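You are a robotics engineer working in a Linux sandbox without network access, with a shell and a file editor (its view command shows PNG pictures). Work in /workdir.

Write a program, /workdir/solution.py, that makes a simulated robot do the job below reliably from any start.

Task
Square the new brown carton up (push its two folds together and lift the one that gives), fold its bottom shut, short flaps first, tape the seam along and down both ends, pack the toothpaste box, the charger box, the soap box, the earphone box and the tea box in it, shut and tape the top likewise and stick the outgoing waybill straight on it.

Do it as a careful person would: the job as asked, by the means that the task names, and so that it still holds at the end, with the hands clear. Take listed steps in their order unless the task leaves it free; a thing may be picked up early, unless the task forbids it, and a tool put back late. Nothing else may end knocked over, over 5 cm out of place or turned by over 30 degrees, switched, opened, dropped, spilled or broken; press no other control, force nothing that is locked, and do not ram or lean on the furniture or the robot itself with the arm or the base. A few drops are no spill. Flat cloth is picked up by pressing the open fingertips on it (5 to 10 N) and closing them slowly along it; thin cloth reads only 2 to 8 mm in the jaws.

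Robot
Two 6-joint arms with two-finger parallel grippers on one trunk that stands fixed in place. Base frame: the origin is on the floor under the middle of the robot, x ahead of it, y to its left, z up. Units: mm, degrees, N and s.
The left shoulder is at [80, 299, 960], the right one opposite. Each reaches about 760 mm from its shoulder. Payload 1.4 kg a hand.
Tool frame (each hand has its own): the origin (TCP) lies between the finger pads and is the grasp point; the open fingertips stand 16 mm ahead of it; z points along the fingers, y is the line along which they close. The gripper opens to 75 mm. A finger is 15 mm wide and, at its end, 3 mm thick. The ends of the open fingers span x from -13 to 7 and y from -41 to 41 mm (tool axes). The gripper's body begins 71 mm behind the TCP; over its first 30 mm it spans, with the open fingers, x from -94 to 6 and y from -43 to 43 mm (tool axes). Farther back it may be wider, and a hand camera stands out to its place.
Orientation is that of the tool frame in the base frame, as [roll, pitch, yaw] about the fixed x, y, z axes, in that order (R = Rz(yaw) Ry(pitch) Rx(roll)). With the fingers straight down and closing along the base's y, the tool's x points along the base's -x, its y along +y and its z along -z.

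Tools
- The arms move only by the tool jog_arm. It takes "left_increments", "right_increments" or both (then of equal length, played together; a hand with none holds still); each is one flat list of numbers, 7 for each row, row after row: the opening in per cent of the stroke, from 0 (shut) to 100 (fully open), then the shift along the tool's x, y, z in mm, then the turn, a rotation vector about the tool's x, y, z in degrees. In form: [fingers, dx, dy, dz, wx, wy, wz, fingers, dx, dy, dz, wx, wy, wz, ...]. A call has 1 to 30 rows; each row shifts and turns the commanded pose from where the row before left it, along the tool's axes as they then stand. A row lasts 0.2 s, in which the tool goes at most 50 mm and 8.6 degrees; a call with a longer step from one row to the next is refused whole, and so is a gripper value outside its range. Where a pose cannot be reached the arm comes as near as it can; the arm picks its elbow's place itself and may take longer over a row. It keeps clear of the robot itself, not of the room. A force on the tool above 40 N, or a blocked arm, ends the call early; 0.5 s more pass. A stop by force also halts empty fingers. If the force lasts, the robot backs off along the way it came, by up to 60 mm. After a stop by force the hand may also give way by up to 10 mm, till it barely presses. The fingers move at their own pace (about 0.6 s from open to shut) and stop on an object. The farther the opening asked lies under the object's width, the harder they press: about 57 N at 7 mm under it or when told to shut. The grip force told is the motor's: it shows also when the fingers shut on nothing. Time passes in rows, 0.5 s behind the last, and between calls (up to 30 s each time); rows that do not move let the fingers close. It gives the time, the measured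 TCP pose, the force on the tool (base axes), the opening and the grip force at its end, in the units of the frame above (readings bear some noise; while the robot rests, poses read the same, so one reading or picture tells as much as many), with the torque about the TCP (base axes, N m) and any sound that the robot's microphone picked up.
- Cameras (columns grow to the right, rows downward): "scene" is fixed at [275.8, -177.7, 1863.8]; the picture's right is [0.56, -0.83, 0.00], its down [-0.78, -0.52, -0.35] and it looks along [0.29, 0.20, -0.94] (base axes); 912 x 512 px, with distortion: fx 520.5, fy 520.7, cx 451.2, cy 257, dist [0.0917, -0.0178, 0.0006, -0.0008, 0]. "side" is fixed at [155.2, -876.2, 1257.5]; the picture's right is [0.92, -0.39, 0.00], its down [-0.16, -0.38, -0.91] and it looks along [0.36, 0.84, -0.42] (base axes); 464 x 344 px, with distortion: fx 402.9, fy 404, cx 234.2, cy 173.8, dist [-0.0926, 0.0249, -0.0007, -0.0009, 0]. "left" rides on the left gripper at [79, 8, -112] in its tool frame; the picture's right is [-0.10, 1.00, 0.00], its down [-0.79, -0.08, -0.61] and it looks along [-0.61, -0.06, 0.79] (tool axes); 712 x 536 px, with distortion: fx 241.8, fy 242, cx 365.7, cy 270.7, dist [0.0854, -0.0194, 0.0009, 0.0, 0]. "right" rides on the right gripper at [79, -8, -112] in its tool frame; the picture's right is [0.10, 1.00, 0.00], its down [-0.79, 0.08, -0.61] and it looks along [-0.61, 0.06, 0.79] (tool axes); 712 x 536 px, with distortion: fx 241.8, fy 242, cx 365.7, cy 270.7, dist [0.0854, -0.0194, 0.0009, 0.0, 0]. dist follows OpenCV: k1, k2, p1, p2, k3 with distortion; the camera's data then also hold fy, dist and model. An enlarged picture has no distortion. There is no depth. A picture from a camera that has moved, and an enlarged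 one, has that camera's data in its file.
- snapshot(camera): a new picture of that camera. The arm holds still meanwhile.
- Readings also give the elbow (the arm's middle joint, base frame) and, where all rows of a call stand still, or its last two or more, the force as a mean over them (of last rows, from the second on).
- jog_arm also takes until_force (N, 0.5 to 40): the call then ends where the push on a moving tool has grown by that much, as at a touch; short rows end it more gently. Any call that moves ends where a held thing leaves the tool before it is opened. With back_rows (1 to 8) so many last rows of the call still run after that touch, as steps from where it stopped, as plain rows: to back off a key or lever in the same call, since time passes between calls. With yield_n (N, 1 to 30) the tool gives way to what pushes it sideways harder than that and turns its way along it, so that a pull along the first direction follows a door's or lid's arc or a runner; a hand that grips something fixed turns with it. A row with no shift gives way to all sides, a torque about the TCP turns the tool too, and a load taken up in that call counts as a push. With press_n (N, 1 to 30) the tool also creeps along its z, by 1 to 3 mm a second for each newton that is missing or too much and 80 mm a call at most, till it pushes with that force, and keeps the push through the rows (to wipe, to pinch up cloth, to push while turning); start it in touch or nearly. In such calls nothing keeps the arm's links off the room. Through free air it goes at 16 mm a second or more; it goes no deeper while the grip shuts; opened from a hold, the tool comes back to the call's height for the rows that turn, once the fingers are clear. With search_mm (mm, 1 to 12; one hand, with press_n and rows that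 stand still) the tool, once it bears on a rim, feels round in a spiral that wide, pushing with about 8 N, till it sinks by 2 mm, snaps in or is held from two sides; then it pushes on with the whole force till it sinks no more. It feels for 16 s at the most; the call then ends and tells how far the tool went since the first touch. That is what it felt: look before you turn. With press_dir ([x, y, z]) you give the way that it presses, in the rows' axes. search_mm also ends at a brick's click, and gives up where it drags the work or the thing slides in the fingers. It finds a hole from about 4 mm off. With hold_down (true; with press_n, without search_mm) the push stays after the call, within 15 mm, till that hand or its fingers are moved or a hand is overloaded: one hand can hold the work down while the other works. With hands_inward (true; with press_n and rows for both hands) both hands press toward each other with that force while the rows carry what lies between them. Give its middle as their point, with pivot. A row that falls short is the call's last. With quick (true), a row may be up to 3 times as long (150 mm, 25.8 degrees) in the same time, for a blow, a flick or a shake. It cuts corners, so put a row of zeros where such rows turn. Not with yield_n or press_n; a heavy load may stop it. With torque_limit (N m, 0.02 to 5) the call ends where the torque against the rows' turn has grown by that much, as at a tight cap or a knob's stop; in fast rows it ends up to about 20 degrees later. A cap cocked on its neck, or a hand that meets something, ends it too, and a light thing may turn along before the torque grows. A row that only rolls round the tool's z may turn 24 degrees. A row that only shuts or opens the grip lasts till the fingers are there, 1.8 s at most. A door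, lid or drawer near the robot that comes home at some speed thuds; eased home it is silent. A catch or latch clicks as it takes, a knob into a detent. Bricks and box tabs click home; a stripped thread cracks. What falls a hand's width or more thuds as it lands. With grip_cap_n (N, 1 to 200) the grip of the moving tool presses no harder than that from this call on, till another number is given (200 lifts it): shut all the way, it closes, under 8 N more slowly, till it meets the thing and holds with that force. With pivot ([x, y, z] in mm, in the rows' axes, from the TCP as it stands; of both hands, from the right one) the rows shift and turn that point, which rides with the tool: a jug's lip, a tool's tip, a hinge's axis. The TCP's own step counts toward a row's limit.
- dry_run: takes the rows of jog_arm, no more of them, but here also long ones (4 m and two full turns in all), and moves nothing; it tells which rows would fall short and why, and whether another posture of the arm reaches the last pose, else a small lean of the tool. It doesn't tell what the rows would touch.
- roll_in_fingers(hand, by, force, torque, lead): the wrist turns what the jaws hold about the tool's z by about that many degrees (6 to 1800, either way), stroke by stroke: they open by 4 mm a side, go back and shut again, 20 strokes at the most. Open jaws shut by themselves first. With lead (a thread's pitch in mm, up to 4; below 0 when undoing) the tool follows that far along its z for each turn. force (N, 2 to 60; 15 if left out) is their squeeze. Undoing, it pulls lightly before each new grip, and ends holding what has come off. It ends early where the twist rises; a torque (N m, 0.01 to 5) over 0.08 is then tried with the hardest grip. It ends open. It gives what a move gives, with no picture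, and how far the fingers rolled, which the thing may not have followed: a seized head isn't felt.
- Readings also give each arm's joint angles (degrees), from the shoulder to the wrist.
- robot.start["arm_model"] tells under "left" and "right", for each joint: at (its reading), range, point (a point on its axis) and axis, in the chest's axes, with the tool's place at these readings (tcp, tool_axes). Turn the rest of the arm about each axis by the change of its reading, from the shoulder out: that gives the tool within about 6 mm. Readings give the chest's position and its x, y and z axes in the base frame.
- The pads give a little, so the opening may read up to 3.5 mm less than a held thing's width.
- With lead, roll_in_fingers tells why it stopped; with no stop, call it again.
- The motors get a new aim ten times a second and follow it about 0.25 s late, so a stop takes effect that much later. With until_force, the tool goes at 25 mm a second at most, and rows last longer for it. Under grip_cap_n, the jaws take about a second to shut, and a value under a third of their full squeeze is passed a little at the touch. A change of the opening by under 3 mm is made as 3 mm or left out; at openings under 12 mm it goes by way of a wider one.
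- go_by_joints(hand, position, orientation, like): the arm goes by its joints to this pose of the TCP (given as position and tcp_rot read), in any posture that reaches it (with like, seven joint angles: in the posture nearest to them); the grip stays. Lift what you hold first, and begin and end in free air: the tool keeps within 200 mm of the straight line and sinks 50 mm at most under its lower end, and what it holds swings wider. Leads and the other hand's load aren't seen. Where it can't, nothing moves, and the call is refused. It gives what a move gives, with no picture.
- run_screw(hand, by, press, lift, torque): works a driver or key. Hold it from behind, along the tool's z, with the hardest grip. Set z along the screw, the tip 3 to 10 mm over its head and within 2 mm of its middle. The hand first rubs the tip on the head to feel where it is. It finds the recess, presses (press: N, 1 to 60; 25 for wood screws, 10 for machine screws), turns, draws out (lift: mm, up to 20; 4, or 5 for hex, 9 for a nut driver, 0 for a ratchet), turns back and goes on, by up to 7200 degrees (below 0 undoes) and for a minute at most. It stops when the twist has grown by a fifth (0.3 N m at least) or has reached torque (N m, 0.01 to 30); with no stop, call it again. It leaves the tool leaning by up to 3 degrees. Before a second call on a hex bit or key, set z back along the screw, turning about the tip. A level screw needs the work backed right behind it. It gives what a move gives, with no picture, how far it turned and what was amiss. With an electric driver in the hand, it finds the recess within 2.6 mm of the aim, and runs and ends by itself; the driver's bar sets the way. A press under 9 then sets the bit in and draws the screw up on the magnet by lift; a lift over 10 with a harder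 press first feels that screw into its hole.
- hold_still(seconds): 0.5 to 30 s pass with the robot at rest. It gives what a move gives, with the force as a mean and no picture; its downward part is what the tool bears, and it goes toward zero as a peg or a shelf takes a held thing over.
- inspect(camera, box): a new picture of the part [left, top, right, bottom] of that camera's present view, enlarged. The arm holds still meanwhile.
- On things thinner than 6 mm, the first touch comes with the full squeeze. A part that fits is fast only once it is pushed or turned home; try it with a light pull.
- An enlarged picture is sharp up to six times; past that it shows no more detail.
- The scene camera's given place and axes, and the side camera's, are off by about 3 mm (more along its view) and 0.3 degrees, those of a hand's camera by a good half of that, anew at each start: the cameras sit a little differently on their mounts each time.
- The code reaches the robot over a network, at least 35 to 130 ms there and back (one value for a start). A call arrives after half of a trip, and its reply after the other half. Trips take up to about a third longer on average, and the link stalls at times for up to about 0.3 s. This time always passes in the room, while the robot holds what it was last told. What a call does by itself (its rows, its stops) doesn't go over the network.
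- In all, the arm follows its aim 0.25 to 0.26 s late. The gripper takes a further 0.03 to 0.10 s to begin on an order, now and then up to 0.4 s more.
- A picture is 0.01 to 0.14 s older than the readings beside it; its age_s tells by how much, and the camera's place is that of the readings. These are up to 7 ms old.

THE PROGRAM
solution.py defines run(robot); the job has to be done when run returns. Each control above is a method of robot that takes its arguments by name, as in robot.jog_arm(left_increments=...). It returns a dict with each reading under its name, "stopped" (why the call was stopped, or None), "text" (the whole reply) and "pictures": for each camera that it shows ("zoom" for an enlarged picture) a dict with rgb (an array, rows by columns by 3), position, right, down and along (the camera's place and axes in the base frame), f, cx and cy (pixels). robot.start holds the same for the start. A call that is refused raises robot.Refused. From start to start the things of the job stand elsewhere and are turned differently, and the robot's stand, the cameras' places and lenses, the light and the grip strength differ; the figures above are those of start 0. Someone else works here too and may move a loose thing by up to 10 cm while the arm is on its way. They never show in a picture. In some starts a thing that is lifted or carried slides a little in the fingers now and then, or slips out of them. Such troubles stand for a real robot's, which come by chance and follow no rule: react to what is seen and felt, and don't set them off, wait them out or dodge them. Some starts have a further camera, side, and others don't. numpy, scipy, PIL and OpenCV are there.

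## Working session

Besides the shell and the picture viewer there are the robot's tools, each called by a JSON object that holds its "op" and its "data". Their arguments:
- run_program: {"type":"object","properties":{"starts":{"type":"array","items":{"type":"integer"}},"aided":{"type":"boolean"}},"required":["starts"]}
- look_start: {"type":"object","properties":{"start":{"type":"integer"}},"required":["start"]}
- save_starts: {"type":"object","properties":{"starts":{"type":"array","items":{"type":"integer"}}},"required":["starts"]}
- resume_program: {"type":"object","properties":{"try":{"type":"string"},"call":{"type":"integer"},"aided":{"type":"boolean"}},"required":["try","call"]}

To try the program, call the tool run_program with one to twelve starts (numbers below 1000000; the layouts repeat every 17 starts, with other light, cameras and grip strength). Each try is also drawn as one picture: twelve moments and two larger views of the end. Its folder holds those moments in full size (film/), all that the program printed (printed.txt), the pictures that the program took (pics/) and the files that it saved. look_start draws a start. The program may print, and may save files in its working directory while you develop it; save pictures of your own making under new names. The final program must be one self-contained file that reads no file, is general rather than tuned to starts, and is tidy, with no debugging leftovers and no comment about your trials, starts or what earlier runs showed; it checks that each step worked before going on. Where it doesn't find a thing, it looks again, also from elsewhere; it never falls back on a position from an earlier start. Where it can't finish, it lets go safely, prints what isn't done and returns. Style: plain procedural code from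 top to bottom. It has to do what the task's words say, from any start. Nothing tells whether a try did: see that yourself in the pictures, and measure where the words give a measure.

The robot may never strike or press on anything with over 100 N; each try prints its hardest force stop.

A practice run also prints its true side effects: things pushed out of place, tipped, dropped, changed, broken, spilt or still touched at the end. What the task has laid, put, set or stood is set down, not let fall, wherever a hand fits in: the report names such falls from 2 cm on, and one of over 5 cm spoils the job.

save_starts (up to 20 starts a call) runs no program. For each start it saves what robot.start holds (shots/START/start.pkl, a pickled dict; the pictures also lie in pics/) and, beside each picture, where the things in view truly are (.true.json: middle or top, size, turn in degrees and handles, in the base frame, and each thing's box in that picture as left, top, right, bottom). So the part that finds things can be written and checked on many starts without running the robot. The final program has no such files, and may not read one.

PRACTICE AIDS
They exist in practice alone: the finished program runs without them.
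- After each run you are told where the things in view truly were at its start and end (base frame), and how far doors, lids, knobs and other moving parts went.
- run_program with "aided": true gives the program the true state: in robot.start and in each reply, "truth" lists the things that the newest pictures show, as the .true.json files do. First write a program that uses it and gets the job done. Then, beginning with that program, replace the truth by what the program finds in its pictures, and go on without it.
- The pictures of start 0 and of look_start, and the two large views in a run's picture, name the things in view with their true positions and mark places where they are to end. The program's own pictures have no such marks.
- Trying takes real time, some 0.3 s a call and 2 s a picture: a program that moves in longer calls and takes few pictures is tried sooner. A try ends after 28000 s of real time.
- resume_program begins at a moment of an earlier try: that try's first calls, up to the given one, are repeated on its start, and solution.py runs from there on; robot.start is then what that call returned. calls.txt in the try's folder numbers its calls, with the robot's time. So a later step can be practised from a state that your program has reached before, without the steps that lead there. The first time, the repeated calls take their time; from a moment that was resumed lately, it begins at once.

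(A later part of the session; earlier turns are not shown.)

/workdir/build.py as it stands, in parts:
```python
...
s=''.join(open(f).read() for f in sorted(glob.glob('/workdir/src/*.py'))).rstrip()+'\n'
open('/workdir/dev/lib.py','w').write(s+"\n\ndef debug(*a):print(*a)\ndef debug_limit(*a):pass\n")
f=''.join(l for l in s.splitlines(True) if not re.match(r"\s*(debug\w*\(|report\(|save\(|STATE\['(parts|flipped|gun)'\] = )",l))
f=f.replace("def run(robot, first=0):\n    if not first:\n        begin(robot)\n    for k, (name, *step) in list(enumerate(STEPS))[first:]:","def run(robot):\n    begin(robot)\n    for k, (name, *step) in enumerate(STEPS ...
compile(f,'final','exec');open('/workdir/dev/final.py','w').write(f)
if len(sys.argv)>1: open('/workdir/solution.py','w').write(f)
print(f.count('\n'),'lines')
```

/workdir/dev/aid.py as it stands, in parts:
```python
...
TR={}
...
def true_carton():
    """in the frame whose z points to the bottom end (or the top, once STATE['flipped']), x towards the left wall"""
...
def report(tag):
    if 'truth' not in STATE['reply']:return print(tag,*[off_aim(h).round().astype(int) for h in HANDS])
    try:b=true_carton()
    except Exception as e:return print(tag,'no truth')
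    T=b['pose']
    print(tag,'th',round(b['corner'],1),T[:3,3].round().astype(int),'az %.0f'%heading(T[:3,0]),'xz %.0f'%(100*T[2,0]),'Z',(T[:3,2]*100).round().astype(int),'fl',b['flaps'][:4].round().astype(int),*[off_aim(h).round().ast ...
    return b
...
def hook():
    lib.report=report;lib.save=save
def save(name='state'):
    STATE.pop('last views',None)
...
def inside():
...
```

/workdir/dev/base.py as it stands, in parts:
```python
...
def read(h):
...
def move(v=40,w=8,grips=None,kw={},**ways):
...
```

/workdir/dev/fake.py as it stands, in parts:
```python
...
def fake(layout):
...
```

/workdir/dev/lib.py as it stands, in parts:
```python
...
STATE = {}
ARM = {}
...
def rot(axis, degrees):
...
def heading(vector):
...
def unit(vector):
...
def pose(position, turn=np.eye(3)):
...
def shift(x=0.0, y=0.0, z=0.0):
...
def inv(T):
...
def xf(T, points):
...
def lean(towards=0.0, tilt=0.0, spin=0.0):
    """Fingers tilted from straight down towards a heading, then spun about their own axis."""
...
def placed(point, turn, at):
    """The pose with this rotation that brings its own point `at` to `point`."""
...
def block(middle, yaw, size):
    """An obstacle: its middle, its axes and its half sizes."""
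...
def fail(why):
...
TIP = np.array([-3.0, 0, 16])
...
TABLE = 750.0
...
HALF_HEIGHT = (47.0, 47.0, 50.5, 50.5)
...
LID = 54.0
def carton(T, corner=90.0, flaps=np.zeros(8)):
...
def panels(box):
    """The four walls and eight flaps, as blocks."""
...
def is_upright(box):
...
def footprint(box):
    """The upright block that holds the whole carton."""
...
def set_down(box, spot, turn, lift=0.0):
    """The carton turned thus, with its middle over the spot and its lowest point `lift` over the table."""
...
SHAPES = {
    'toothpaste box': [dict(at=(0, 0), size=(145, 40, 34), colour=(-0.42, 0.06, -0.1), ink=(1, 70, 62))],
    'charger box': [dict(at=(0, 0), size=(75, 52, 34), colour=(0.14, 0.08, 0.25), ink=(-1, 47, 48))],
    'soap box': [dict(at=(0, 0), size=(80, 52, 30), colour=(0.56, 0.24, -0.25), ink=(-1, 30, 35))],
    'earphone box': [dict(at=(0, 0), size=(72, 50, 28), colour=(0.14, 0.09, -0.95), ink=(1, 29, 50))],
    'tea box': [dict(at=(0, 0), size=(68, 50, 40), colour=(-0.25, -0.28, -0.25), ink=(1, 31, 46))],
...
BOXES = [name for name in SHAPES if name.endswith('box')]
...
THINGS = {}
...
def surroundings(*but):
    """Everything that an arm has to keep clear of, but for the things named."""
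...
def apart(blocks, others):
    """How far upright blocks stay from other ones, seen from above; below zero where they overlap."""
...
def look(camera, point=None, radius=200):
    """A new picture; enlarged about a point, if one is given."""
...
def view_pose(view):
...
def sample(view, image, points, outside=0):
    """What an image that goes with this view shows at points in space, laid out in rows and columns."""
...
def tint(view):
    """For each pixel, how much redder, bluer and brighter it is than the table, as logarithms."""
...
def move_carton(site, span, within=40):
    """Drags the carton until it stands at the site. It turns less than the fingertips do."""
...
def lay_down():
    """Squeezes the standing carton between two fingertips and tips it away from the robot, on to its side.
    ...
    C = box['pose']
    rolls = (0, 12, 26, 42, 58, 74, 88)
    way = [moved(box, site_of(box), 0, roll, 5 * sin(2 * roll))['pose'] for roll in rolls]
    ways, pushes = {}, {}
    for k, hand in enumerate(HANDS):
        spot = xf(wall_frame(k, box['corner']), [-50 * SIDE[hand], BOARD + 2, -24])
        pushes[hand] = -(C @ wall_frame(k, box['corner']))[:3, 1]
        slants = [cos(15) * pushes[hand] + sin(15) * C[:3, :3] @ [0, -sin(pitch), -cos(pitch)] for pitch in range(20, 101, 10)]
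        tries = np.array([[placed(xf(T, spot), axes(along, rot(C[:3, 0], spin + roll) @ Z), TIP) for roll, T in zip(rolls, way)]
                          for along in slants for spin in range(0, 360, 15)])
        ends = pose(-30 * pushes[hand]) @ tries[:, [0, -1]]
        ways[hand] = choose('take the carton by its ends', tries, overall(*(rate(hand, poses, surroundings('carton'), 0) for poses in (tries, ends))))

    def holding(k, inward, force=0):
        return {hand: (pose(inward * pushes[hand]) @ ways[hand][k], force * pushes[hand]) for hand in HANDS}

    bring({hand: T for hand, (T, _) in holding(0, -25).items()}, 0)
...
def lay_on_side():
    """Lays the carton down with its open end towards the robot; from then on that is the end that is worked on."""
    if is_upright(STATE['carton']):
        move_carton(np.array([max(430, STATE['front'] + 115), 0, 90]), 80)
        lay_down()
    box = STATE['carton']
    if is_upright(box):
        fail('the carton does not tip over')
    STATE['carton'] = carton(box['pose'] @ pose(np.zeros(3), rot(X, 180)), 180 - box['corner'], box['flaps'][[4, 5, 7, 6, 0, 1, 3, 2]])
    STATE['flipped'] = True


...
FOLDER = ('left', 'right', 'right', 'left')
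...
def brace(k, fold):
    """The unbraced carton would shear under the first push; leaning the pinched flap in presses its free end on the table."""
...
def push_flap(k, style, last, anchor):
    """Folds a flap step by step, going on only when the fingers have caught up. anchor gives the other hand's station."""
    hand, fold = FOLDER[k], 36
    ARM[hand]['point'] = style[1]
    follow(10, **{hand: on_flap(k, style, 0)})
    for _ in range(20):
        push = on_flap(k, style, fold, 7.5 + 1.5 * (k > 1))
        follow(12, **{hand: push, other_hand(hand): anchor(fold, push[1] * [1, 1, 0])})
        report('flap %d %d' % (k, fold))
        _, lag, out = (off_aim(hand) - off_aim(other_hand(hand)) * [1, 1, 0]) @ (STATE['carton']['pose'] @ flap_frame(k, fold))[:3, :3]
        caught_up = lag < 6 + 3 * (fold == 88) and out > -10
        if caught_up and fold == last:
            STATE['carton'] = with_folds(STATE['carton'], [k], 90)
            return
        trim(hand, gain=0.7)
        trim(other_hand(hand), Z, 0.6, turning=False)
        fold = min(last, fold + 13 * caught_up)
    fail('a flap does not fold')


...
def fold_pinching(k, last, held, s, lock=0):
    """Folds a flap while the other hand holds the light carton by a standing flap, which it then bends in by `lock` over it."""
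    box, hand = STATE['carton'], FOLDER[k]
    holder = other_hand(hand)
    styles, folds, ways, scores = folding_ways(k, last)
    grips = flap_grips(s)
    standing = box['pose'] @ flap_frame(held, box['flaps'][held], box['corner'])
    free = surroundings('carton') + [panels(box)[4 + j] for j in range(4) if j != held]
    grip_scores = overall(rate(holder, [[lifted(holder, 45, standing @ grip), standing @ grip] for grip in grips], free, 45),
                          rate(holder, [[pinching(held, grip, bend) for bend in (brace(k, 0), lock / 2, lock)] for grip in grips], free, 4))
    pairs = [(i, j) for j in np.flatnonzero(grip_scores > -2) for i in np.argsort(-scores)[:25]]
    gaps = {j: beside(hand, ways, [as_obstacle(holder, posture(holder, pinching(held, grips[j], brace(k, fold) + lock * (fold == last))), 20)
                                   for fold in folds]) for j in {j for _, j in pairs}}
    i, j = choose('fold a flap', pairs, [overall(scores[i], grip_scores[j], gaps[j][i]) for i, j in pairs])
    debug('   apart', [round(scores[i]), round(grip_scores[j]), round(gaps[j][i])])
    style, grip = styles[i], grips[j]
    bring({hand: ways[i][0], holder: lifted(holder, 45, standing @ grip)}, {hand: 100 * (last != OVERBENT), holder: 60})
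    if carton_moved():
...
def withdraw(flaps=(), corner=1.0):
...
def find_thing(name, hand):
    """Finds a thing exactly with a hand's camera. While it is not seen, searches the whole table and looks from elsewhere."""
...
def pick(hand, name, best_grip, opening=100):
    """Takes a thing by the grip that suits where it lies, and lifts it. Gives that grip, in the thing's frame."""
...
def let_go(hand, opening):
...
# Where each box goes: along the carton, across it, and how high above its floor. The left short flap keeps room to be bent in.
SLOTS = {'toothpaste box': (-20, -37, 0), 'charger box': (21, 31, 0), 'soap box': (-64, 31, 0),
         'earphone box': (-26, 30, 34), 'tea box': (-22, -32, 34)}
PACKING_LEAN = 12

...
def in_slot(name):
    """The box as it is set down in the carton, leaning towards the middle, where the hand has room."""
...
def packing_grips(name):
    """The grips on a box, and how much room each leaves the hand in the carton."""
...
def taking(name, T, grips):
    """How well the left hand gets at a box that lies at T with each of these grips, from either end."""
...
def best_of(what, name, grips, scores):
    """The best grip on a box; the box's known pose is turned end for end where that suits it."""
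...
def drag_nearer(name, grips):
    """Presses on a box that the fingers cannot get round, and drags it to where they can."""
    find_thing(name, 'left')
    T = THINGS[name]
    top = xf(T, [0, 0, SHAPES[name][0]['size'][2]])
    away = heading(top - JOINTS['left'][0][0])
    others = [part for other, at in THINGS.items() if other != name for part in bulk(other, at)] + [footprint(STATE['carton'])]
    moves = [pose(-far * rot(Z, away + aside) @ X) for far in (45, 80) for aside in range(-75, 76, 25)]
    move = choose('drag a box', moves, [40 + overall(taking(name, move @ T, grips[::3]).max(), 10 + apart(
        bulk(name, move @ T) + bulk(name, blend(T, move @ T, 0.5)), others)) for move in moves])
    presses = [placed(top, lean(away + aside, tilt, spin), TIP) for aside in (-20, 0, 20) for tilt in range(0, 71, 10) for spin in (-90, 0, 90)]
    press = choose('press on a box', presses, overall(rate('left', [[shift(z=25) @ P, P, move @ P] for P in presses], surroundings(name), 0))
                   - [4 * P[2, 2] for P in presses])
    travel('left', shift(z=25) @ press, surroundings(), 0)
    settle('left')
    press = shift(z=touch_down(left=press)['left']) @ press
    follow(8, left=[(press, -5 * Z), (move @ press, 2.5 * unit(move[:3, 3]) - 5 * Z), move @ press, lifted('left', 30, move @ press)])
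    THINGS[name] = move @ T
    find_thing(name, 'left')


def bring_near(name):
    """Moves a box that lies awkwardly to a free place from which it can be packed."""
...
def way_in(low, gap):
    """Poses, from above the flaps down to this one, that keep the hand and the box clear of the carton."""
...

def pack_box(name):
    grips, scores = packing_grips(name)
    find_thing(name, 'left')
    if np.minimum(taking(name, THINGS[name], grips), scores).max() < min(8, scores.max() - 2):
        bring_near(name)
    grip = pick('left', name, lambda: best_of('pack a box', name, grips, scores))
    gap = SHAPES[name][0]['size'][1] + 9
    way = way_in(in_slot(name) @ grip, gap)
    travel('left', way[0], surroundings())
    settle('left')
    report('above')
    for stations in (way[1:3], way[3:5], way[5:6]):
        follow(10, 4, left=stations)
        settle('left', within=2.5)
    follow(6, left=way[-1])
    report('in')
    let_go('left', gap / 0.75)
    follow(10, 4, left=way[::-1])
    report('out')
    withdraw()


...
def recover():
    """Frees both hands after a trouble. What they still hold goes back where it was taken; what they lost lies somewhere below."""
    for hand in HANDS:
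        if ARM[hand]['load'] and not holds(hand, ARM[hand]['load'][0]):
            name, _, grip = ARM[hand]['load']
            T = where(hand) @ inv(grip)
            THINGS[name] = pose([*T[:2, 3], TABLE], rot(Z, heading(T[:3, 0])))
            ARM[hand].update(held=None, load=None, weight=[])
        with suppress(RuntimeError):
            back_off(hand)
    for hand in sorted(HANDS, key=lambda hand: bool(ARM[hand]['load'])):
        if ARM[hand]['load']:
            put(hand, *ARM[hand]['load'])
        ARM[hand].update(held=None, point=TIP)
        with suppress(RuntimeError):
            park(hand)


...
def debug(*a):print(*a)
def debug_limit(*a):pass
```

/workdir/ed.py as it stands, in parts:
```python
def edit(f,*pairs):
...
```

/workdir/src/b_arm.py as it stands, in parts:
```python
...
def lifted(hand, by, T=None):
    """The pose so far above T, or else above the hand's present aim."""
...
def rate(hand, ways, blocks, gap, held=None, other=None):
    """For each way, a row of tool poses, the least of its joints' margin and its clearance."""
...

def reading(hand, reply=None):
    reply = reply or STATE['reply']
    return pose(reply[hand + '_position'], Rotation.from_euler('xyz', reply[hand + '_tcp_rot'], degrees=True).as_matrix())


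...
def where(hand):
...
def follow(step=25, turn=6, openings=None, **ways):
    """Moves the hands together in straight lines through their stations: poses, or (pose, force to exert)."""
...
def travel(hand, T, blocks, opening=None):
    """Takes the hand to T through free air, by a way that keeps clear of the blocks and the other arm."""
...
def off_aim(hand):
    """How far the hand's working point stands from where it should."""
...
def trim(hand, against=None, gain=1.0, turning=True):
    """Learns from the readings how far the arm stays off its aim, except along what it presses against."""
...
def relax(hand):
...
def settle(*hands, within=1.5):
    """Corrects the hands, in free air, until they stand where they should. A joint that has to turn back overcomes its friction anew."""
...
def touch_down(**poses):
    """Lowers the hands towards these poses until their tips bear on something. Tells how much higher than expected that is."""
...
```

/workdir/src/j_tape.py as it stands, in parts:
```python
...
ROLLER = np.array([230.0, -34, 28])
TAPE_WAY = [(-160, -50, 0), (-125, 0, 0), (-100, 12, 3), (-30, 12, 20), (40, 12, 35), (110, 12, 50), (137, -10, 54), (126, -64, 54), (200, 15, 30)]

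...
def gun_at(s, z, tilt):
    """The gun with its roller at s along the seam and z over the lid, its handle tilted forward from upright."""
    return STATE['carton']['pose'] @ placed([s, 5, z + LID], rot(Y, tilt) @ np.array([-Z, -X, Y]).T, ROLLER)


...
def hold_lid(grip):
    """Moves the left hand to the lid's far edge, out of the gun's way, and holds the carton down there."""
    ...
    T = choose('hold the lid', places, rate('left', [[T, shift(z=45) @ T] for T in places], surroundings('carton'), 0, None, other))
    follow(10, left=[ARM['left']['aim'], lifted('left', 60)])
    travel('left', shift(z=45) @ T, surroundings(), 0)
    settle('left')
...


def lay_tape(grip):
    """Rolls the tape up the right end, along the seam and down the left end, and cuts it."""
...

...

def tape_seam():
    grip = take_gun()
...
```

View /workdir/view/m.png

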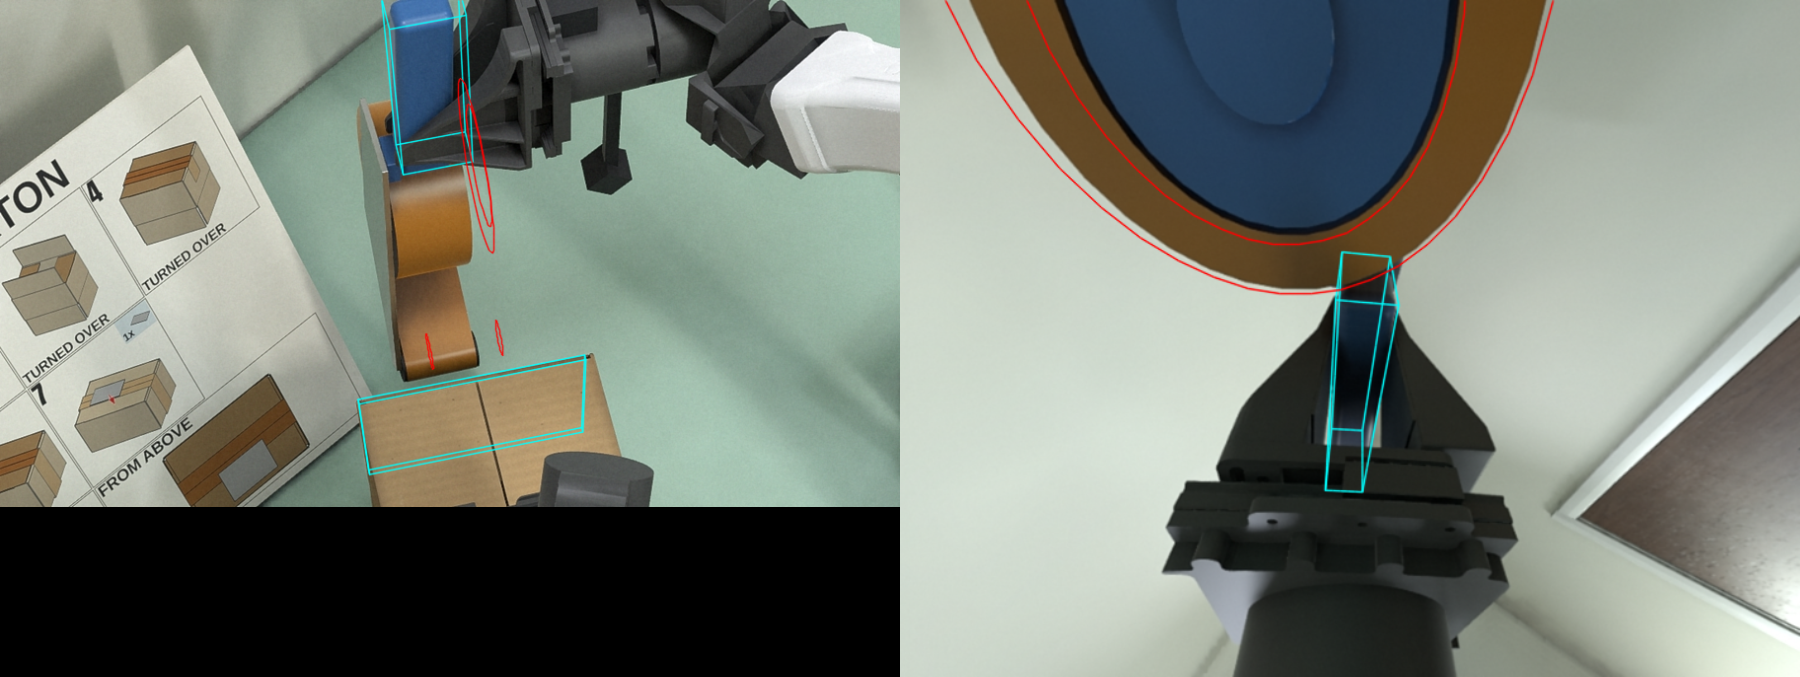

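```bash
cd /workdir && cat ed.py && python - <<'E'
from ed import edit
edit('b_arm',
("""def reading(hand, reply=None):""","""def heard(sound, since):
    return any(sound in line for line in STATE['heard'][since:])


def reading(hand, reply=None):"""))
edit('j_tape',
("TAPE_WAY = [(-160, -50, 0), (-125, 0, 0), (-100, 12, 3), (-30, 12, 20), (40, 12, 35), (110, 12, 50), (137, -10, 54), (126, -64, 54), (200, 15, 30)]",
 "TAIL = 43      # the tape goes this far down the ends; from top and bottom it then nearly meets\nTAPE_WAY = [(-160, -TAIL, 0), (-125, 0, 0), (-100, 12, 3), (-30, 12, 20), (40, 12, 35), (110, 12, 50), (137, -10, 54), (126, -TAIL, 54), (200, 15, 30)]"),
("placed([s, 5, z + LID]","placed([s, 0, z + LID]"),
("""    follow(10, left=[ARM['left']['aim'], lifted('left', 60)])
    travel('left', shift(z=45) @ T""","""    follow(10, left=[ARM['left']['aim'], lifted('left', 14), lifted('left', 50, pose(40 * C[:3, 0]) @ ARM['left']['aim'])])
    travel('left', shift(z=45) @ T"""),
(("def lay_tape(grip):","def tape_seam():"),'''def seen_grip(grip):
    """The grip, corrected by how far aside the scene camera sees the orange band on the gun's roll and roller."""
    G = where('right') @ inv(grip)
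    view = look('scene', xf(G, [170, 0, 28]), 140)
    facing = heading(xf(inv(G), view_pose(view)[:3, 3]) - ROLLER)
    lines = np.array([middle + radius * rot(Z, facing + angle) @ X for middle, radius in (([*SHAPES['gun'][1]['at'], 28], 54), (ROLLER, 12))
                      for angle in range(-50, 51, 10)])
    warmth = sample(view, np.clip(tint(view)[0] - tint(view)[1], 0, 1.1), xf(G, lines[:, None] + np.arange(-66, 67)[:, None] * Z))
    steps = cv2.blur(warmth[:, 4:] - warmth[:, :-4], (3, 1))
    band = np.sqrt(np.maximum(steps[:, :-48], 0) * np.maximum(-steps[:, 48:], 0)).mean(0)
    debug_gun(grip, np.argmax(band) - 40, band.max())
    if band.max() > 0.08:
        grip = shift(z=40 - np.argmax(band)) @ grip
    return grip


def lay_tape(grip):
    """Rolls the tape up the right end, along the seam and down the left end, and cuts it. It sticks only right on the seam."""
    C = STATE['carton']['pose']

    def roll(s, z, tilt, inward=0, down=0, gain=0.7):
        force = C[:3, :3] @ [inward, 0, -down]
        ARM['right']['point'] = xf(inv(grip), ROLLER)
        follow(8, 3, right=(gun_at(s, z, tilt) @ grip, force), left=(ARM['left']['aim'], ARM['left']['force'] * Z - 0.5 * force * [1, 1, 0]))
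        trim('right', unit(force) if force.any() else None, gain)
        s, side, z = xf(inv(C) @ where('right'), ARM['right']['point'])
        debug('  roll', np.round([s, side, z - LID]), round(tilt), *debug_sounds())
        return s, z - LID

    travel('right', gun_at(-165, -TAIL, 0) @ grip, surroundings())
    settle('right')
    grip, start = seen_grip(grip), len(STATE['heard'])
    for s, push in ((-150, 0), (-140, 0), (-125, 2), (-123, 5), (-121, 6.5), (-119, 8)):
        wall = roll(s, -TAIL, 0, push)[0]
        if push >= 5 and heard('rip', start):
            break
    else:
        fail('the tape does not stick')
    for z, push in ((-28, 5), (-14, 4), (0, 2.5), (8, 2), (14, 2), (20, 2), (26, 2)):
        s, height = roll(wall, z, 0, push, gain=0.5)
        if s > wall + 7:
            break
    s = max(s, wall + 20)
    roll(s, height, 2, gain=0)
    roll(s + 3, 15, 3, down=4, gain=0.5)
    top = roll(s + 6, 15, 4, down=8, gain=0.5)[1]
    for s in np.arange(s + 26, -29, 22):
        top = roll(s, top, (s + 115) / 5, down=8)[1]
    report('first part')
    hold_lid(grip)
    for k, s in enumerate(np.linspace(s, 95, 6)[1:]):
        grip = grip if k % 2 else seen_grip(grip)
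        top = roll(s, top, (s + 115) / 4.3, down=8)[1]
    report('second part')
    save('edge')
    roll(108, top, 52, down=5, gain=0.5)
    roll(114, top, 52, down=1, gain=0.3)
    for s, z in ((128, 0), (138, -12), (138, -27), (129, -29)):
        roll(s, top + z, 54, gain=0.4)
    end = len(STATE['heard'])
    roll(125, top - 29, 54, -2, gain=0.4)
    wall = roll(124, top - 29, 54, -5, gain=0.4)[0]
    for z in (-39, -48, -TAIL - 10, -TAIL - 10, -TAIL - 10):
        wall, height = roll(wall, top + z, 54, -5, gain=0.6)
        if height < top - TAIL - 7:
            break
    report('far wall')
    whole = heard('rip', end) and not heard('snap', start) and height < top - TAIL
    relax('right')
    for at in ((wall + 8, height + 3, 54), (150, -35, 45), (185, -15, 35), (200, 15, 30), (200, 50, 30)):
        roll(*at, gain=0)
    follow(10, left=[ARM['left']['aim'], lifted('left', 60)])
    report('cut')
    if not whole:
        fail('the tape does not run from end to end')


def tape_seam():'''))
s=open('build.py').read()
s=s.replace('''def debug_limit(*a):pass\\n"''','''def debug_limit(*a):pass\\ndef debug_gun(g,a,b):print('  aside',a,round(b,2))\\ndef debug_sounds():\\n    n=STATE.get('told',0);STATE['told']=len(STATE['heard']);return [h[6:] for h in STATE['heard'][n:]]\\n"''')
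open('build.py','w').write(s)
s=open('dev/aid.py').read()
s=s.replace("*STATE['heard']);STATE['heard'].clear()","*debug_sounds())")
s=s.replace("    lib.report=report;lib.save=save\n","""    lib.report=report;lib.save=save;lib.debug_gun=debug_gun
def debug_gun(grip,a,b):
    t='-'
    if 'truth' in STATE['reply']:
        C=inv(true_carton()['pose']);g=TR.get('blue tape gun');c,h=xf(C,g['centre'])[1]-1,xf(C,g['handles'][0])[1]
        t='roll %.0f roller %.0f'%(h+(c-h)*1.3,h+(c-h)*2.45)
    print('  aside',a,round(b,2),'| seen y %.0f'%(a+xf(inv(STATE['carton']['pose'])@where('right')@inv(grip),ROLLER)[1]),'true',t)
""")
open('dev/aid.py','w').write(s)
E
sed -n '/^def tape_seam/,$p' src/j_tape.py; grep -n "def tape_seam" src/j_tape.py; python build.py; cat res.py; cat full.py
```

```text
def edit(f,*pairs):
    f=f if f.endswith('.py') else f+'.py'
    s=open('/workdir/src/'+f).read()
    for a,b in pairs:
        if isinstance(a,tuple):
            i=s.index(a[0]);j=s.index(a[1],i) if a[1] else len(s);s=s[:i]+b+s[j:]
        else:
            assert s.count(a)==1,(f,a,s.count(a));s=s.replace(a,b)
    open('/workdir/src/'+f,'w').write(s)
def tape_seam():def tape_seam():
    grip = take_gun()
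    hold_seam()
    STATE['gun'] = grip
    save('gun')
    lay_tape(grip)
    park('left')
    put('right', 'gun', STATE['stand'], grip)
    park('right')
    find_carton(corner=3)
    report('taped')
171:def tape_seam():def tape_seam():
# res.py RUN STEP -> writes solution.py that resumes the job at that step, prints the call number
import sys,re
run,k=sys.argv[1],int(sys.argv[2]);last=sys.argv[3] if len(sys.argv)>3 else '99'
open('/workdir/solution.py','w').write(f'''import sys; sys.path.insert(0,'/workdir/dev')
from aid import *
def run(robot):
    restore(robot,'{run}/s{k}');lib.STEPS=STEPS[:{last}]
    quiet(robot,lambda:lib.run(robot,{k}))
''')
t=float(re.findall(r'saved s%d at ([\d.]+)'%k,open(f'/workdir/runs/{run}/log.txt').read())[-1])
L=[l.split() for l in open(f'/workdir/runs/{run}/calls.txt')]
print([' '.join(l) for l in L if abs(float(l[1])-t)<0.06])
import sys; sys.path.insert(0,'/workdir/dev')
from aid import *
def run(robot):
    quiet(robot,lambda:lib.run(robot))Traceback (most recent call last):
  File "/workdir/build.py", line 6, in <module>
    compile(f,'final','exec');open('/workdir/dev/final.py','w').write(f)
    ~~~~~~~^^^^^^^^^^^^^^^^^^
  File "final", line 1971
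    def tape_seam():def tape_seam():
                    ^^^
SyntaxError: invalid syntax
```

```bash
cd /workdir && sed -i 's/^def tape_seam():def tape_seam():/def tape_seam():/' src/j_tape.py && python build.py && cat t27.py && python t27.py 2>&1 | tail -40; grep -h "^in \|^out \|^above \|pack a box" runs/113_start48/log.txt | cut -c1-130 | head -24
```

```text
2316 lines
import sys; sys.path.insert(0,'/workdir/dev')
from fake import *
r=fake(8)
for site in ([405,-50,141],[420,-50,141]):
  STATE['carton']=set_down(carton(np.eye(4),90,[0,0,0,0,90,90,90,90]),site[:2],rot(Z,site[2]))
  for name,y,z in(('soap box',31,0),('tea box',-32,34))[:1+(site[0]==405)]:
    print(site,name,'rows: slant; columns: tip s',np.arange(-60,21,5))
    for slant in np.arange(-30,11,2.5):
        row=[]
        for s in np.arange(-60,21,5):
            SLOTS[name]=(s,y,z);g=box_grip(name,0,slant,180)
            if (in_slot(name)@g)[:3,0]@STATE['carton']['pose'][:3,0]<0:print('flip')
            row.append(rate('left',[[in_slot(name)@g,shift(z=25)@in_slot(name)@g]],ROOM+panels(STATE['carton'])[:8],60)[0])
        if max(row)>0:print('%6.1f'%slant,' '.join('%3d'%v if v>-3 else '  .' for v in row))
[405, -50, 141] soap box rows: slant; columns: tip s [-60 -55 -50 -45 -40 -35 -30 -25 -20 -15 -10  -5   0   5  10  15  20]
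 -30.0   9   4   0   .   .   .   .   .   .   .   .   .   .   .  -2   .   .
 -27.5   9   8   3  -1   .   .   .   .   .   .   .   .   .   .   .  -2   .
 -25.0   4   9   7   2  -2   .   .   .   .   .   .   .   .   .   .   .  -2
 -22.5   0   4   9   5   0   .   .   .   .   .   .   .   .   .   .   .   .
 -20.0   .   0   4   9   5   0   .   .   .   .   .   .   .   .   .   .   .
 -17.5   .   .   0   4   9   4   0   .   .   .   .   .   .   .   .   .   .
 -15.0   .   .   .   0   4   9   4   0   .   .   .   .   .   .   .   .   .
 -12.5   .   .   .   .   0   4   7   3  -1   .   .   .   .   .   .   .   .
 -10.0   .   .   .   .   .   0   1   2   3  -1   .   .   .   .   .   .   .
[405, -50, 141] tea box rows: slant; columns: tip s [-60 -55 -50 -45 -40 -35 -30 -25 -20 -15 -10  -5   0   5  10  15  20]
 -30.0   9   4   0   .   .   .   .   .   .   .   .   .   .   .  -2   .   .
 -27.5  10   8   3  -1   .   .   .   .   .   .   .   .   .   .   .  -2   .
 -25.0   4   9   7   2  -2   .   .   .   .   .   .   .   .   .   .   .   0
 -22.5   0   4   9   5   0   .   .   .   .   .   .   .   .   .   .   .   .
 -20.0   .   0   4   9   5   0   .   .   .   .   .   .   .   .   .   .   .
 -17.5   .   .   0   4   9   4   0   .   .   .   .   .   .   .   .   .   .
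 -15.0   .   .   .   0   4   9   4   0   .   .   .   .   .   .   .   .   .
 -12.5   .   .   .   .   .   2   8   3  -1   .   .   .   .   .   .   .   .
 -10.0   .   .   .   .   .   .   .   0   3  -1   .   .   .   .   .   .   .
[420, -50, 141] soap box rows: slant; columns: tip s [-60 -55 -50 -45 -40 -35 -30 -25 -20 -15 -10  -5   0   5  10  15  20]
 -30.0   9   4   0   .   .   .   .   .   .   .   .   .   .   .  -2   .   .
 -27.5   9   8   3  -1   .   .   .   .   .   .   .   .   .   .   .  -2   .
 -25.0   4   9   7   2  -2   .   .   .   .   .   .   .   .   .   .   .  -2
 -22.5   0   4   9   5   0   .   .   .   .   .   .   .   .   .   .   .   .
 -20.0   .   0   4   9   5   0   .   .   .   .   .   .   .   .   .   .   .
 -17.5   .   .   0   4   9   4   0   .   .   .   .   .   .   .   .   .   .
 -15.0   .   .   .   0   4   9   4   0   .   .   .   .   .   .   .   .   .
 -12.5   .   .   .   .   0   4   7   3  -1   .   .   .   .   .   .   .   .
 -10.0   .   .   .   .   .   .   .   2   3  -1   .   .   .   .   .   .   .
pack a box 10 (0, 41)
above th 89.8 [399 -52 802] az 142 xz -0 Z [  0   0 100] fl [1 0 1 1] [0 0 0] [-1 -3 -2] give 5 5
in th 89.8 [399 -52 803] az 142 xz 1 Z [  0   0 100] fl [1 0 1 1] [ 3 -2  6] [-1 -3 -2] give 6 4
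out th 89.8 [399 -52 802] az 142 xz -0 Z [  0   0 100] fl [1 0 1 1] [ 2 -2  5] [-2 -3 -2] give 7 4
pack a box 0 (1, 391)
above th 89.8 [399 -52 803] az 142 xz 0 Z [  0   0 100] fl [1 0 1 1] [ 1 -1 -1] [-2 -3 -2] give 5 4
in th 89.8 [399 -52 803] az 142 xz -0 Z [  0   0 100] fl [3 0 1 1] [ 2 -9 31] [-3 -3 -2] give 39 4
out th 89.8 [399 -52 803] az 142 xz 0 Z [  0   0 100] fl [-1  0  1  1] [-1  0  2] [-3 -3 -2] give 5 4
pack a box 9 (1, 347)
above th 89.8 [399 -52 802] az 142 xz -0 Z [  0   0 100] fl [-1  0  1  1] [-2  2 -5] [-3 -3 -2] give 12 3
in th 89.8 [399 -52 803] az 142 xz 0 Z [  0   0 100] fl [-1  0  1  1] [-1  1  4] [-3 -3 -2] give 11 3
out th 89.8 [399 -51 802] az 142 xz 0 Z [  0   0 100] fl [-1  0  1  1] [1 0 0] [-3 -4 -2] give 9 3
pack a box 10 (0, 241)
above th 89.8 [399 -51 802] az 142 xz 0 Z [  0   0 100] fl [-1  0  1  1] [-1  1  1] [-4 -4 -2] give 3 3
in th 89.8 [400 -51 803] az 141 xz 0 Z [  0   0 100] fl [-1  0  1  1] [ 1 -1  3] [-4 -4 -2] give 12 3
out th 89.8 [399 -51 802] az 142 xz 0 Z [  0   0 100] fl [-1  0  1  1] [1 1 3] [-4 -4 -2] give 7 3
pack a box 9 (1, 1)
above th 89.8 [400 -51 803] az 142 xz -0 Z [  0   0 100] fl [-1  0  1  1] [0 1 1] [-4 -4 -2] give 10 3
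in th 89.8 [400 -51 803] az 142 xz 0 Z [  0   0 100] fl [-1 -5  1  1] [ 15 -13  20] [-4 -4 -2] give 19 2
out th 89.8 [400 -51 803] az 142 xz -0 Z [  0   0 100] fl [-1 -1  1  1] [ 1  0 -4] [-4 -4 -2] give 11 2
```

```bash
cd /workdir && cat > t29.py <<'E'
import sys; sys.path.insert(0,'/workdir/dev')
from fake import *
r=fake(8)
for site in ([405,-50,141],[420,-50,141],[395,-60,148]):
  STATE['carton']=set_down(carton(np.eye(4),90,[0,0,0,0,90,90,90,90]),site[:2],rot(Z,site[2]));C=STATE['carton']['pose']
  B=ROOM+panels(STATE['carton'])[:8]
  print(site,'tip s',np.arange(-80,21,10))
  for z in (20,):
   for slant in np.arange(-35,6,5):
    row=[]
    for s in np.arange(-80,21,10):
        o=[(roll,yaw) for roll in range(-12,25,4) for yaw in range(-30,31,10)]
        P=np.array([C@placed([s,31,z-47],rot(Z,yaw)@rot(X,roll)@rot(Y,-slant)@lean(spin=180),TIP) for roll,yaw in o])
        sc=rate('left',P[:,None],B,20);k=np.argmax(sc)
        row.append('%3d(%d,%d)'%(sc[k],*o[k]) if sc[k]>-2 else '.')
    print('%4d'%slant,' '.join(row))
E
python t29.py
```

```text
[405, -50, 141] tip s [-80 -70 -60 -50 -40 -30 -20 -10   0  10  20]
 -35   7(20,10)  13(16,0)   8(8,-20)   7(12,-20)   4(8,-30)   0(12,-30) . . . . .
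 -30   2(24,20)   7(20,10)   9(16,0)   8(8,-20)   5(8,-30)   3(8,-30) . . . . .
 -25 .   2(24,20)   6(20,10)   7(16,0)   6(12,-20)   3(16,-20)   2(12,-30) . . . .
 -20 . .   0(24,20)   7(20,20)   5(8,-10)   6(12,-20)   2(12,-30)   1(12,-30) . . .
 -15 . . .   0(20,20)   6(16,20)   5(8,-10)   5(16,-20)   3(20,-20)   1(16,-30) . .
 -10 . . . .   0(20,20)   6(16,20)   5(12,-10)   1(20,-10)   1(16,-20) . .
  -5 . . . . .   1(16,30)   6(16,20)   4(8,0)   0(12,-10) . .
   0 . . . . . .   0(12,30)   4(12,30)   3(12,30) . .
   5 . . . . . . . . .   0(12,30) .
[420, -50, 141] tip s [-80 -70 -60 -50 -40 -30 -20 -10   0  10  20]
 -35   7(20,10)  13(16,0)   8(8,-20)   7(12,-20)   4(8,-30)   0(12,-30) . . . . .
 -30   2(24,20)   7(20,10)   9(16,0)   8(8,-20)   5(8,-30)   3(8,-30) . . . . .
 -25 .   2(24,20)   6(20,10)   7(16,0)   6(12,-20)   3(16,-20)   2(12,-30) . . . .
 -20 . .   0(24,20)   7(20,20)   5(8,-10)   6(12,-20)   2(12,-30)   1(12,-30) . . .
 -15 . . .   0(20,20)   6(16,20)   5(8,-10)   5(16,-20)   3(20,-20)   1(16,-30) . .
 -10 . . . .   0(20,20)   6(16,20)   4(12,-10)   1(20,-10)   1(16,-20) . .
  -5 . . . . .   1(16,30)   6(16,20)   4(8,20)   0(8,-10) . .
   0 . . . . . . .   4(12,30)   3(12,30) . .
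   5 . . . . . . . . .   0(12,30) .
[395, -60, 148] tip s [-80 -70 -60 -50 -40 -30 -20 -10   0  10  20]
 -35   7(20,10)  13(16,0)   8(8,-20)   7(12,-20)   4(8,-30)   0(12,-30) . . . . .
 -30   2(24,20)   7(20,10)   9(16,0)   8(8,-20)   5(8,-30)   3(8,-30) . . . . .
 -25 .   2(24,20)   6(20,10)   7(16,0)   6(12,-20)   3(16,-20)   2(12,-30) . . . .
 -20 . .   0(24,20)   7(20,20)   5(8,-10)   6(12,-20)   2(12,-30)   1(12,-30) . . .
 -15 . . .   0(20,20)   6(16,20)   5(8,-10)   5(16,-20)   3(20,-20)   1(16,-30) . .
 -10 . . . .   0(20,20)   6(16,20)   5(12,-10)   3(16,-20)   1(20,-20) . .
  -5 . . . . .   1(16,30)   6(16,20)   4(12,0)   0(16,-10)   0(16,-20) .
   0 . . . . . .   0(12,30)   4(12,30)   3(8,20) . .
   5 . . . . . . . . .   0(12,30) .
```

```bash
cd /workdir && python - <<'E'
from ed import edit
edit('k_pack',
(("SLOTS = {","PACKING_LEAN"),"""SLOTS = {'toothpaste box': (-20, -37, 0), 'charger box': (-7, 31, 0), 'soap box': (-62, 31, 0),
         'earphone box': (-56, 34, 30), 'tea box': (-20, -33, 34)}
"""),
("""    press = shift(z=touch_down(left=press)['left']) @ press
    follow(8, left=[(press, -5 * Z), (move @ press, 2.5 * unit(move[:3, 3]) - 5 * Z), move @ press, lifted('left', 30, move @ press)])""",
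"""    follow(6, left=(shift(z=-8) @ press, -5 * Z))
    press = shift(z=min(off_aim('left')[2] - 8, 6)) @ press
    follow(8, left=[(press, -5 * Z), (move @ press, 2.5 * unit(move[:3, 3]) - 5 * Z), move @ press, lifted('left', 30, move @ press)])"""),
(("def pack_box(name):",None),'''def lower_in(way):
    """Lowers the held box along its way. While it or the hand comes to rest on something too high, tries again a little aside."""
    for k, aside in enumerate((0 * X, 7 * X, -7 * X, 6 * Y, -6 * Y, 0 * X)):
        poses = list(pose(STATE['carton']['pose'][:3, :3] @ aside) @ way)
        for stations in (poses[1:3], poses[3:5], poses[5:6])[k > 0:]:
            follow(10, 4, left=stations)
            if off_aim('left')[2] < 12:
                settle('left', within=2.5)
        follow(6, left=poses[-1])
        report('in')
        if off_aim('left')[2] < 12 + 6 * k:
            return poses
        debug('again lower')
        relax('left')
        follow(10, 4, left=poses[:1:-1])
    return fail('a box does not go into the carton')


def shove_on(y):
    """Pushes the box that has just been set down on to the left, where the hand has no room to bring it."""
    way = [STATE['carton']['pose'] @ placed([s, y, z - HALF_HEIGHT[0]], rot(X, 14) @ rot(Y, -slant) @ lean(spin=180), TIP)
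           for s, z, slant in ((-36, 54, -15), (-71, 52, -34), (-71, 20, -34), (-48, 20, -21), (-26, 20, -9))]
    follow(8, 4, left=way[0])
    follow(8, 4, {'left': 33}, left=way[1])
    settle('left', within=2.5)
    follow(8, 4, left=way[2:])
    trim('left', Z, turning=False)
    follow(left=way[-1])
    report('shoved')
    follow(8, 4, left=[way[3], way[0]])


def pack_box(name):
    if name not in THINGS:
        return
    grips, scores = packing_grips(name)
    find_thing(name, 'left')
    if np.minimum(taking(name, THINGS[name], grips), scores).max() < min(8, scores.max() - 2):
        bring_near(name)
    grip = pick('left', name, lambda: best_of('pack a box', name, grips, scores))
    gap = SHAPES[name][0]['size'][1] + 9
    way = way_in(in_slot(name) @ grip, gap)
    travel('left', way[0], surroundings())
    settle('left')
    report('above')
    way = lower_in(way)
    let_go('left', gap / 0.75)
    if name == 'charger box':
        shove_on(SLOTS[name][1])
    follow(10, 4, left=way[-2 - (name == 'charger box')::-1])
    report('out')
    withdraw()
    debug_inside()
'''))
edit('m_run',
("""            THINGS[name] = pose([*T[:2, 3], TABLE], rot(Z, heading(T[:3, 0])))
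""","""            if name not in BOXES or not is_upright(STATE['carton']) or apart([block(T[:3, 3], 0, [1, 1, 1])], [footprint(STATE['carton'])]) > 0:
                THINGS[name] = pose([*T[:2, 3], TABLE], rot(Z, heading(T[:3, 0])))
"""))
edit('h_flaps',
("    hand, fold = FOLDER[k], 36\n","    hand, fold, stalls = FOLDER[k], 36, 0\n"),
("        caught_up = lag < 6 + 3 * (fold == 88) and out > -10\n","        leeway = 4 * stalls * (fold > 130)\n        caught_up = lag < 6 + 3 * (fold == 88) + leeway and out > -10 - leeway\n"),
("        fold = min(last, fold + 13 * caught_up)\n","        fold, stalls = min(last, fold + 13 * caught_up), stalls + (not caught_up and fold > 130)\n"),
("""for bend in (brace(k, 0), lock / 2, lock)] for grip in grips], free, 4))""","""for bend in (brace(k, 0), lock / 2, lock)] for grip in grips], free, 4),
                          [40 * abs(grip[2, 2]) - 8 for grip in grips])"""))
edit('g_open',
("rot(C[:3, 0], spin + roll) @ Z), TIP)","rot(C[:3, 0], spin + min(roll, 52)) @ Z), TIP)"),
("""    if is_upright(STATE['carton']):
        move_carton(np.array([max(430, STATE['front'] + 115), 0, 90]), 80)
        lay_down()
    box = STATE['carton']
    if is_upright(box):
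        fail('the carton does not tip over')
""","""    site = np.array([max(430, STATE['front'] + 115), 0, 90])
    if is_upright(STATE['carton']):
        move_carton(site, 80)
        lay_down()
    if is_upright(STATE['carton']):
        fail('the carton does not tip over')
    move_carton(site, 80, 90)
    box = STATE['carton']
"""))
s=open('build.py').read()
s=s.replace("def debug_limit(*a):pass\\n","def debug_limit(*a):pass\\ndef debug_inside():pass\\n")
open('build.py','w').write(s)
s=open('dev/aid.py').read()
s=s.replace("lib.debug_gun=debug_gun\n","lib.debug_gun=debug_gun;lib.debug_inside=lambda:'truth' in STATE['reply'] and inside()\n")
open('dev/aid.py','w').write(s)
E
python build.py; cat dev/fake.py; cat t24.py; grep -h "found" runs/113_start4[5789]/log.txt | head -0; for r in 44 45 47 48 49 57; do awk '/STEP 9/,/STEP 10/' runs/113_start$r/log.txt | grep found | tail -2 | cut -c1-45 | tr '\n' ' '; echo; done
```

```text
2352 lines
from off import *
import copy
LAY=pickle.load(open('/workdir/dev/layouts.pkl','rb'))
GUNS={}
class Fake:
    class Refused(Exception):pass
    def __init__(s):
        s.T={h:PARKED[h].copy() for h in HANDS};s.gap={h:75. for h in HANDS};s.t=0;s.n=0;s.width={h:2.6 for h in HANDS};s.start=s.reply()
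    def reply(s):
        r=dict(stopped=None,text='',clock=s.t)
        for h in HANDS:
            T=links(h,ARM[h]['q'])[1] if h in ARM and s.n else s.T[h]
            r.update({h+'_position':T[:3,3],h+'_tcp_rot':Rotation.from_matrix(T[:3,:3]).as_euler('xyz',degrees=True),h+'_finger_gap':s.gap[h],h+'_contact_force':np.zeros(3),h+'_grip_force':0})
        return r
    def jog_arm(s,**k):
        s.n+=1
        for h in HANDS:
            if h+'_increments' in k:
                r=np.reshape(k[h+'_increments'],(-1,7));s.gap[h]=max(r[-1,0]*.75,s.width[h]);n=len(r)
        s.t+=.2*n+.6;return s.reply()
    def hold_still(s,seconds):s.t+=seconds;return s.reply()
def fake(layout):
    STATE.clear();ARM.clear();THINGS.clear();r=Fake();begin(r);L=copy.deepcopy(LAY[layout])
    THINGS.update(L['things']);STATE.update(walls=L['walls'],front=L['front'],left=L['left'],carton=flat_carton(*L['flat']))
    if 'gun' not in THINGS:THINGS['gun']=pose([L['front']+60,L['flat'][1]-300,TABLE])
    lib.report=lambda tag:None;lib.save=lambda n:0;lib.print=lambda *a:None
    lib.find_carton=lambda *a,**k:0
    lib.carton_moved=lambda:False
    def ft(name,hand):r.width[hand]=SHAPES[name][0]['size'][1]-1.5
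    lib.find_thing=ft
    def lg(hand,o,f=lib.__dict__.setdefault('_let_go',lib.let_go)):r.width[hand]=2.6;f(hand,o)
    lib.let_go=lg
    lib.search_near=lambda n,v:(1,THINGS[n])
    lib.looks_alike=lambda *a:1
    lib.touch_down=lambda **p:(follow(**p),{h:0 for h in p})[1]
    lib.look=lambda *a,**k:None
    LOG.clear();lib.choose=quiet_choose
    return r
LOG=[]
def quiet_choose(what,options,scores):
    b=int(np.argmax(scores));LOG.append(f'{what.split()[0]}:{scores[b]:.0f}')
    if scores[b]<-2:fail('no room to '+what)
    return options[b]
import sys; sys.path.insert(0,'/workdir/dev')
from fake import *
import traceback
for L in map(int,sys.argv[1:]):
    r=fake(L);out=[]
    lib.width=None
    def sq():
        slide_flat_carton()
        push_folds_together(21,38)
        F=left_fold();STATE['carton']=set_down({**STATE['carton'],'corner':45},xf(F,[0,-60-(LENGTH+WIDTH*cos(45))/2,0]),STATE['carton']['pose'][:3,:3])
        bend_past_square();STATE['carton']['corner']=88
    for k,(name,f,*a) in enumerate(STEPS):
        if k==0: continue
        if k==3: f=sq
        t=time.process_time();LOG.clear()
        try: f(*a)
        except RuntimeError as e: out.append(f'{k}:FAIL {e} {LOG}');break
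        except Exception: out.append(traceback.format_exc()[-600:]);break
        low=[l for l in LOG if int(l.split(':')[1])<3 and not l.startswith('enter')]
        if any(l.startswith("drag") for l in LOG):out.append(str(LOG))
        if low or (k==2 and LOG):out.append(f'{k}:{low}'+('*' if k==2 else ''))
        if k==20:break
    print(L,round(r.t),*out,flush=True)
  found [430.  -4.] 93.1 88.6 [90. 90. 90. 90   found [336.  -6.] 98.2 88.2 [90. 90. 90. 90 
  found [424.  -2.] 86.5 88.0 [90. 90. 90. 90   found [367.   1.] 83.4 87.8 [90. 90. 90. 90 
  found [428.  -6.] 87.1 89.1 [90. 90. 90. 90   found [423.  -6.] 85.8 88.9 [90. 90. 90. 90 
  found [421.  -5.] 92.3 90.0 [90. 90. 90. 90   found [371.  -2.] 89.5 89.9 [90. 90. 90. 90 
  found [428.  -5.] 87.9 89.0 [90. 90. 90. 90   found [346.   0.] 89.2 89.1 [90. 90. 90. 90 
  found [427.  -5.] 87.9 89.6 [90. 90. 90. 90   found [423.  -5.] 87.6 89.3 [90. 90. 90. 90 
```

```bash
cd /workdir && sed -i 's/move_carton(site, 80, 90)/move_carton(site, 80, 75)/' src/g_open.py && python build.py && python - <<'E'
s=open('dev/fake.py').read()
s=s.replace("    lib.look=lambda *a,**k:None\n","    lib.look=lambda *a,**k:None\n    lib.seen_grip=lambda g:g\n    lib.heard=lambda s,n:s=='rip'\n")
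open('dev/fake.py','w').write(s)
E
(timeout 560 python t24.py 0 1 2 3 4 5 6 7 8 > /tmp/a.txt 2>&1 &) ; timeout 560 python t24.py 9 10 11 12 13 14 15 16 > /tmp/b.txt 2>&1; sleep 15; cat /tmp/a.txt /tmp/b.txt | cut -c1-330
```

```text
2352 lines
/workdir/dev/lib.py:403: UserWarning: Gimbal lock detected. Setting third angle to zero since it is not possible to uniquely determine all angles.
  reply = note(STATE['robot'].jog_arm(**increments, **options))
0 1061
1 1013
2 1049
3 1068 2:[]*
4 1028 2:[]*
5 1043 2:[]*
6 1098 2:[]* ['drag:68', 'press:29', 'fetch:9', 'put:30', 'pack:10', 'enter:9', 'enter:11', 'enter:15', 'enter:15', 'enter:15', 'enter:14']
7 1007 2:[]*
8 994
/workdir/dev/lib.py:403: UserWarning: Gimbal lock detected. Setting third angle to zero since it is not possible to uniquely determine all angles.
  reply = note(STATE['robot'].jog_arm(**increments, **options))
9 1064 2:[]*
10 1079 2:[]*
11 1004
12 1058 2:[]*
13 1062 2:[]*
14 1020 2:[]*
15 1012 2:[]*
16 1077
```

```bash
cd /workdir
cp full.py solution.py
```

```text
(no output)
```

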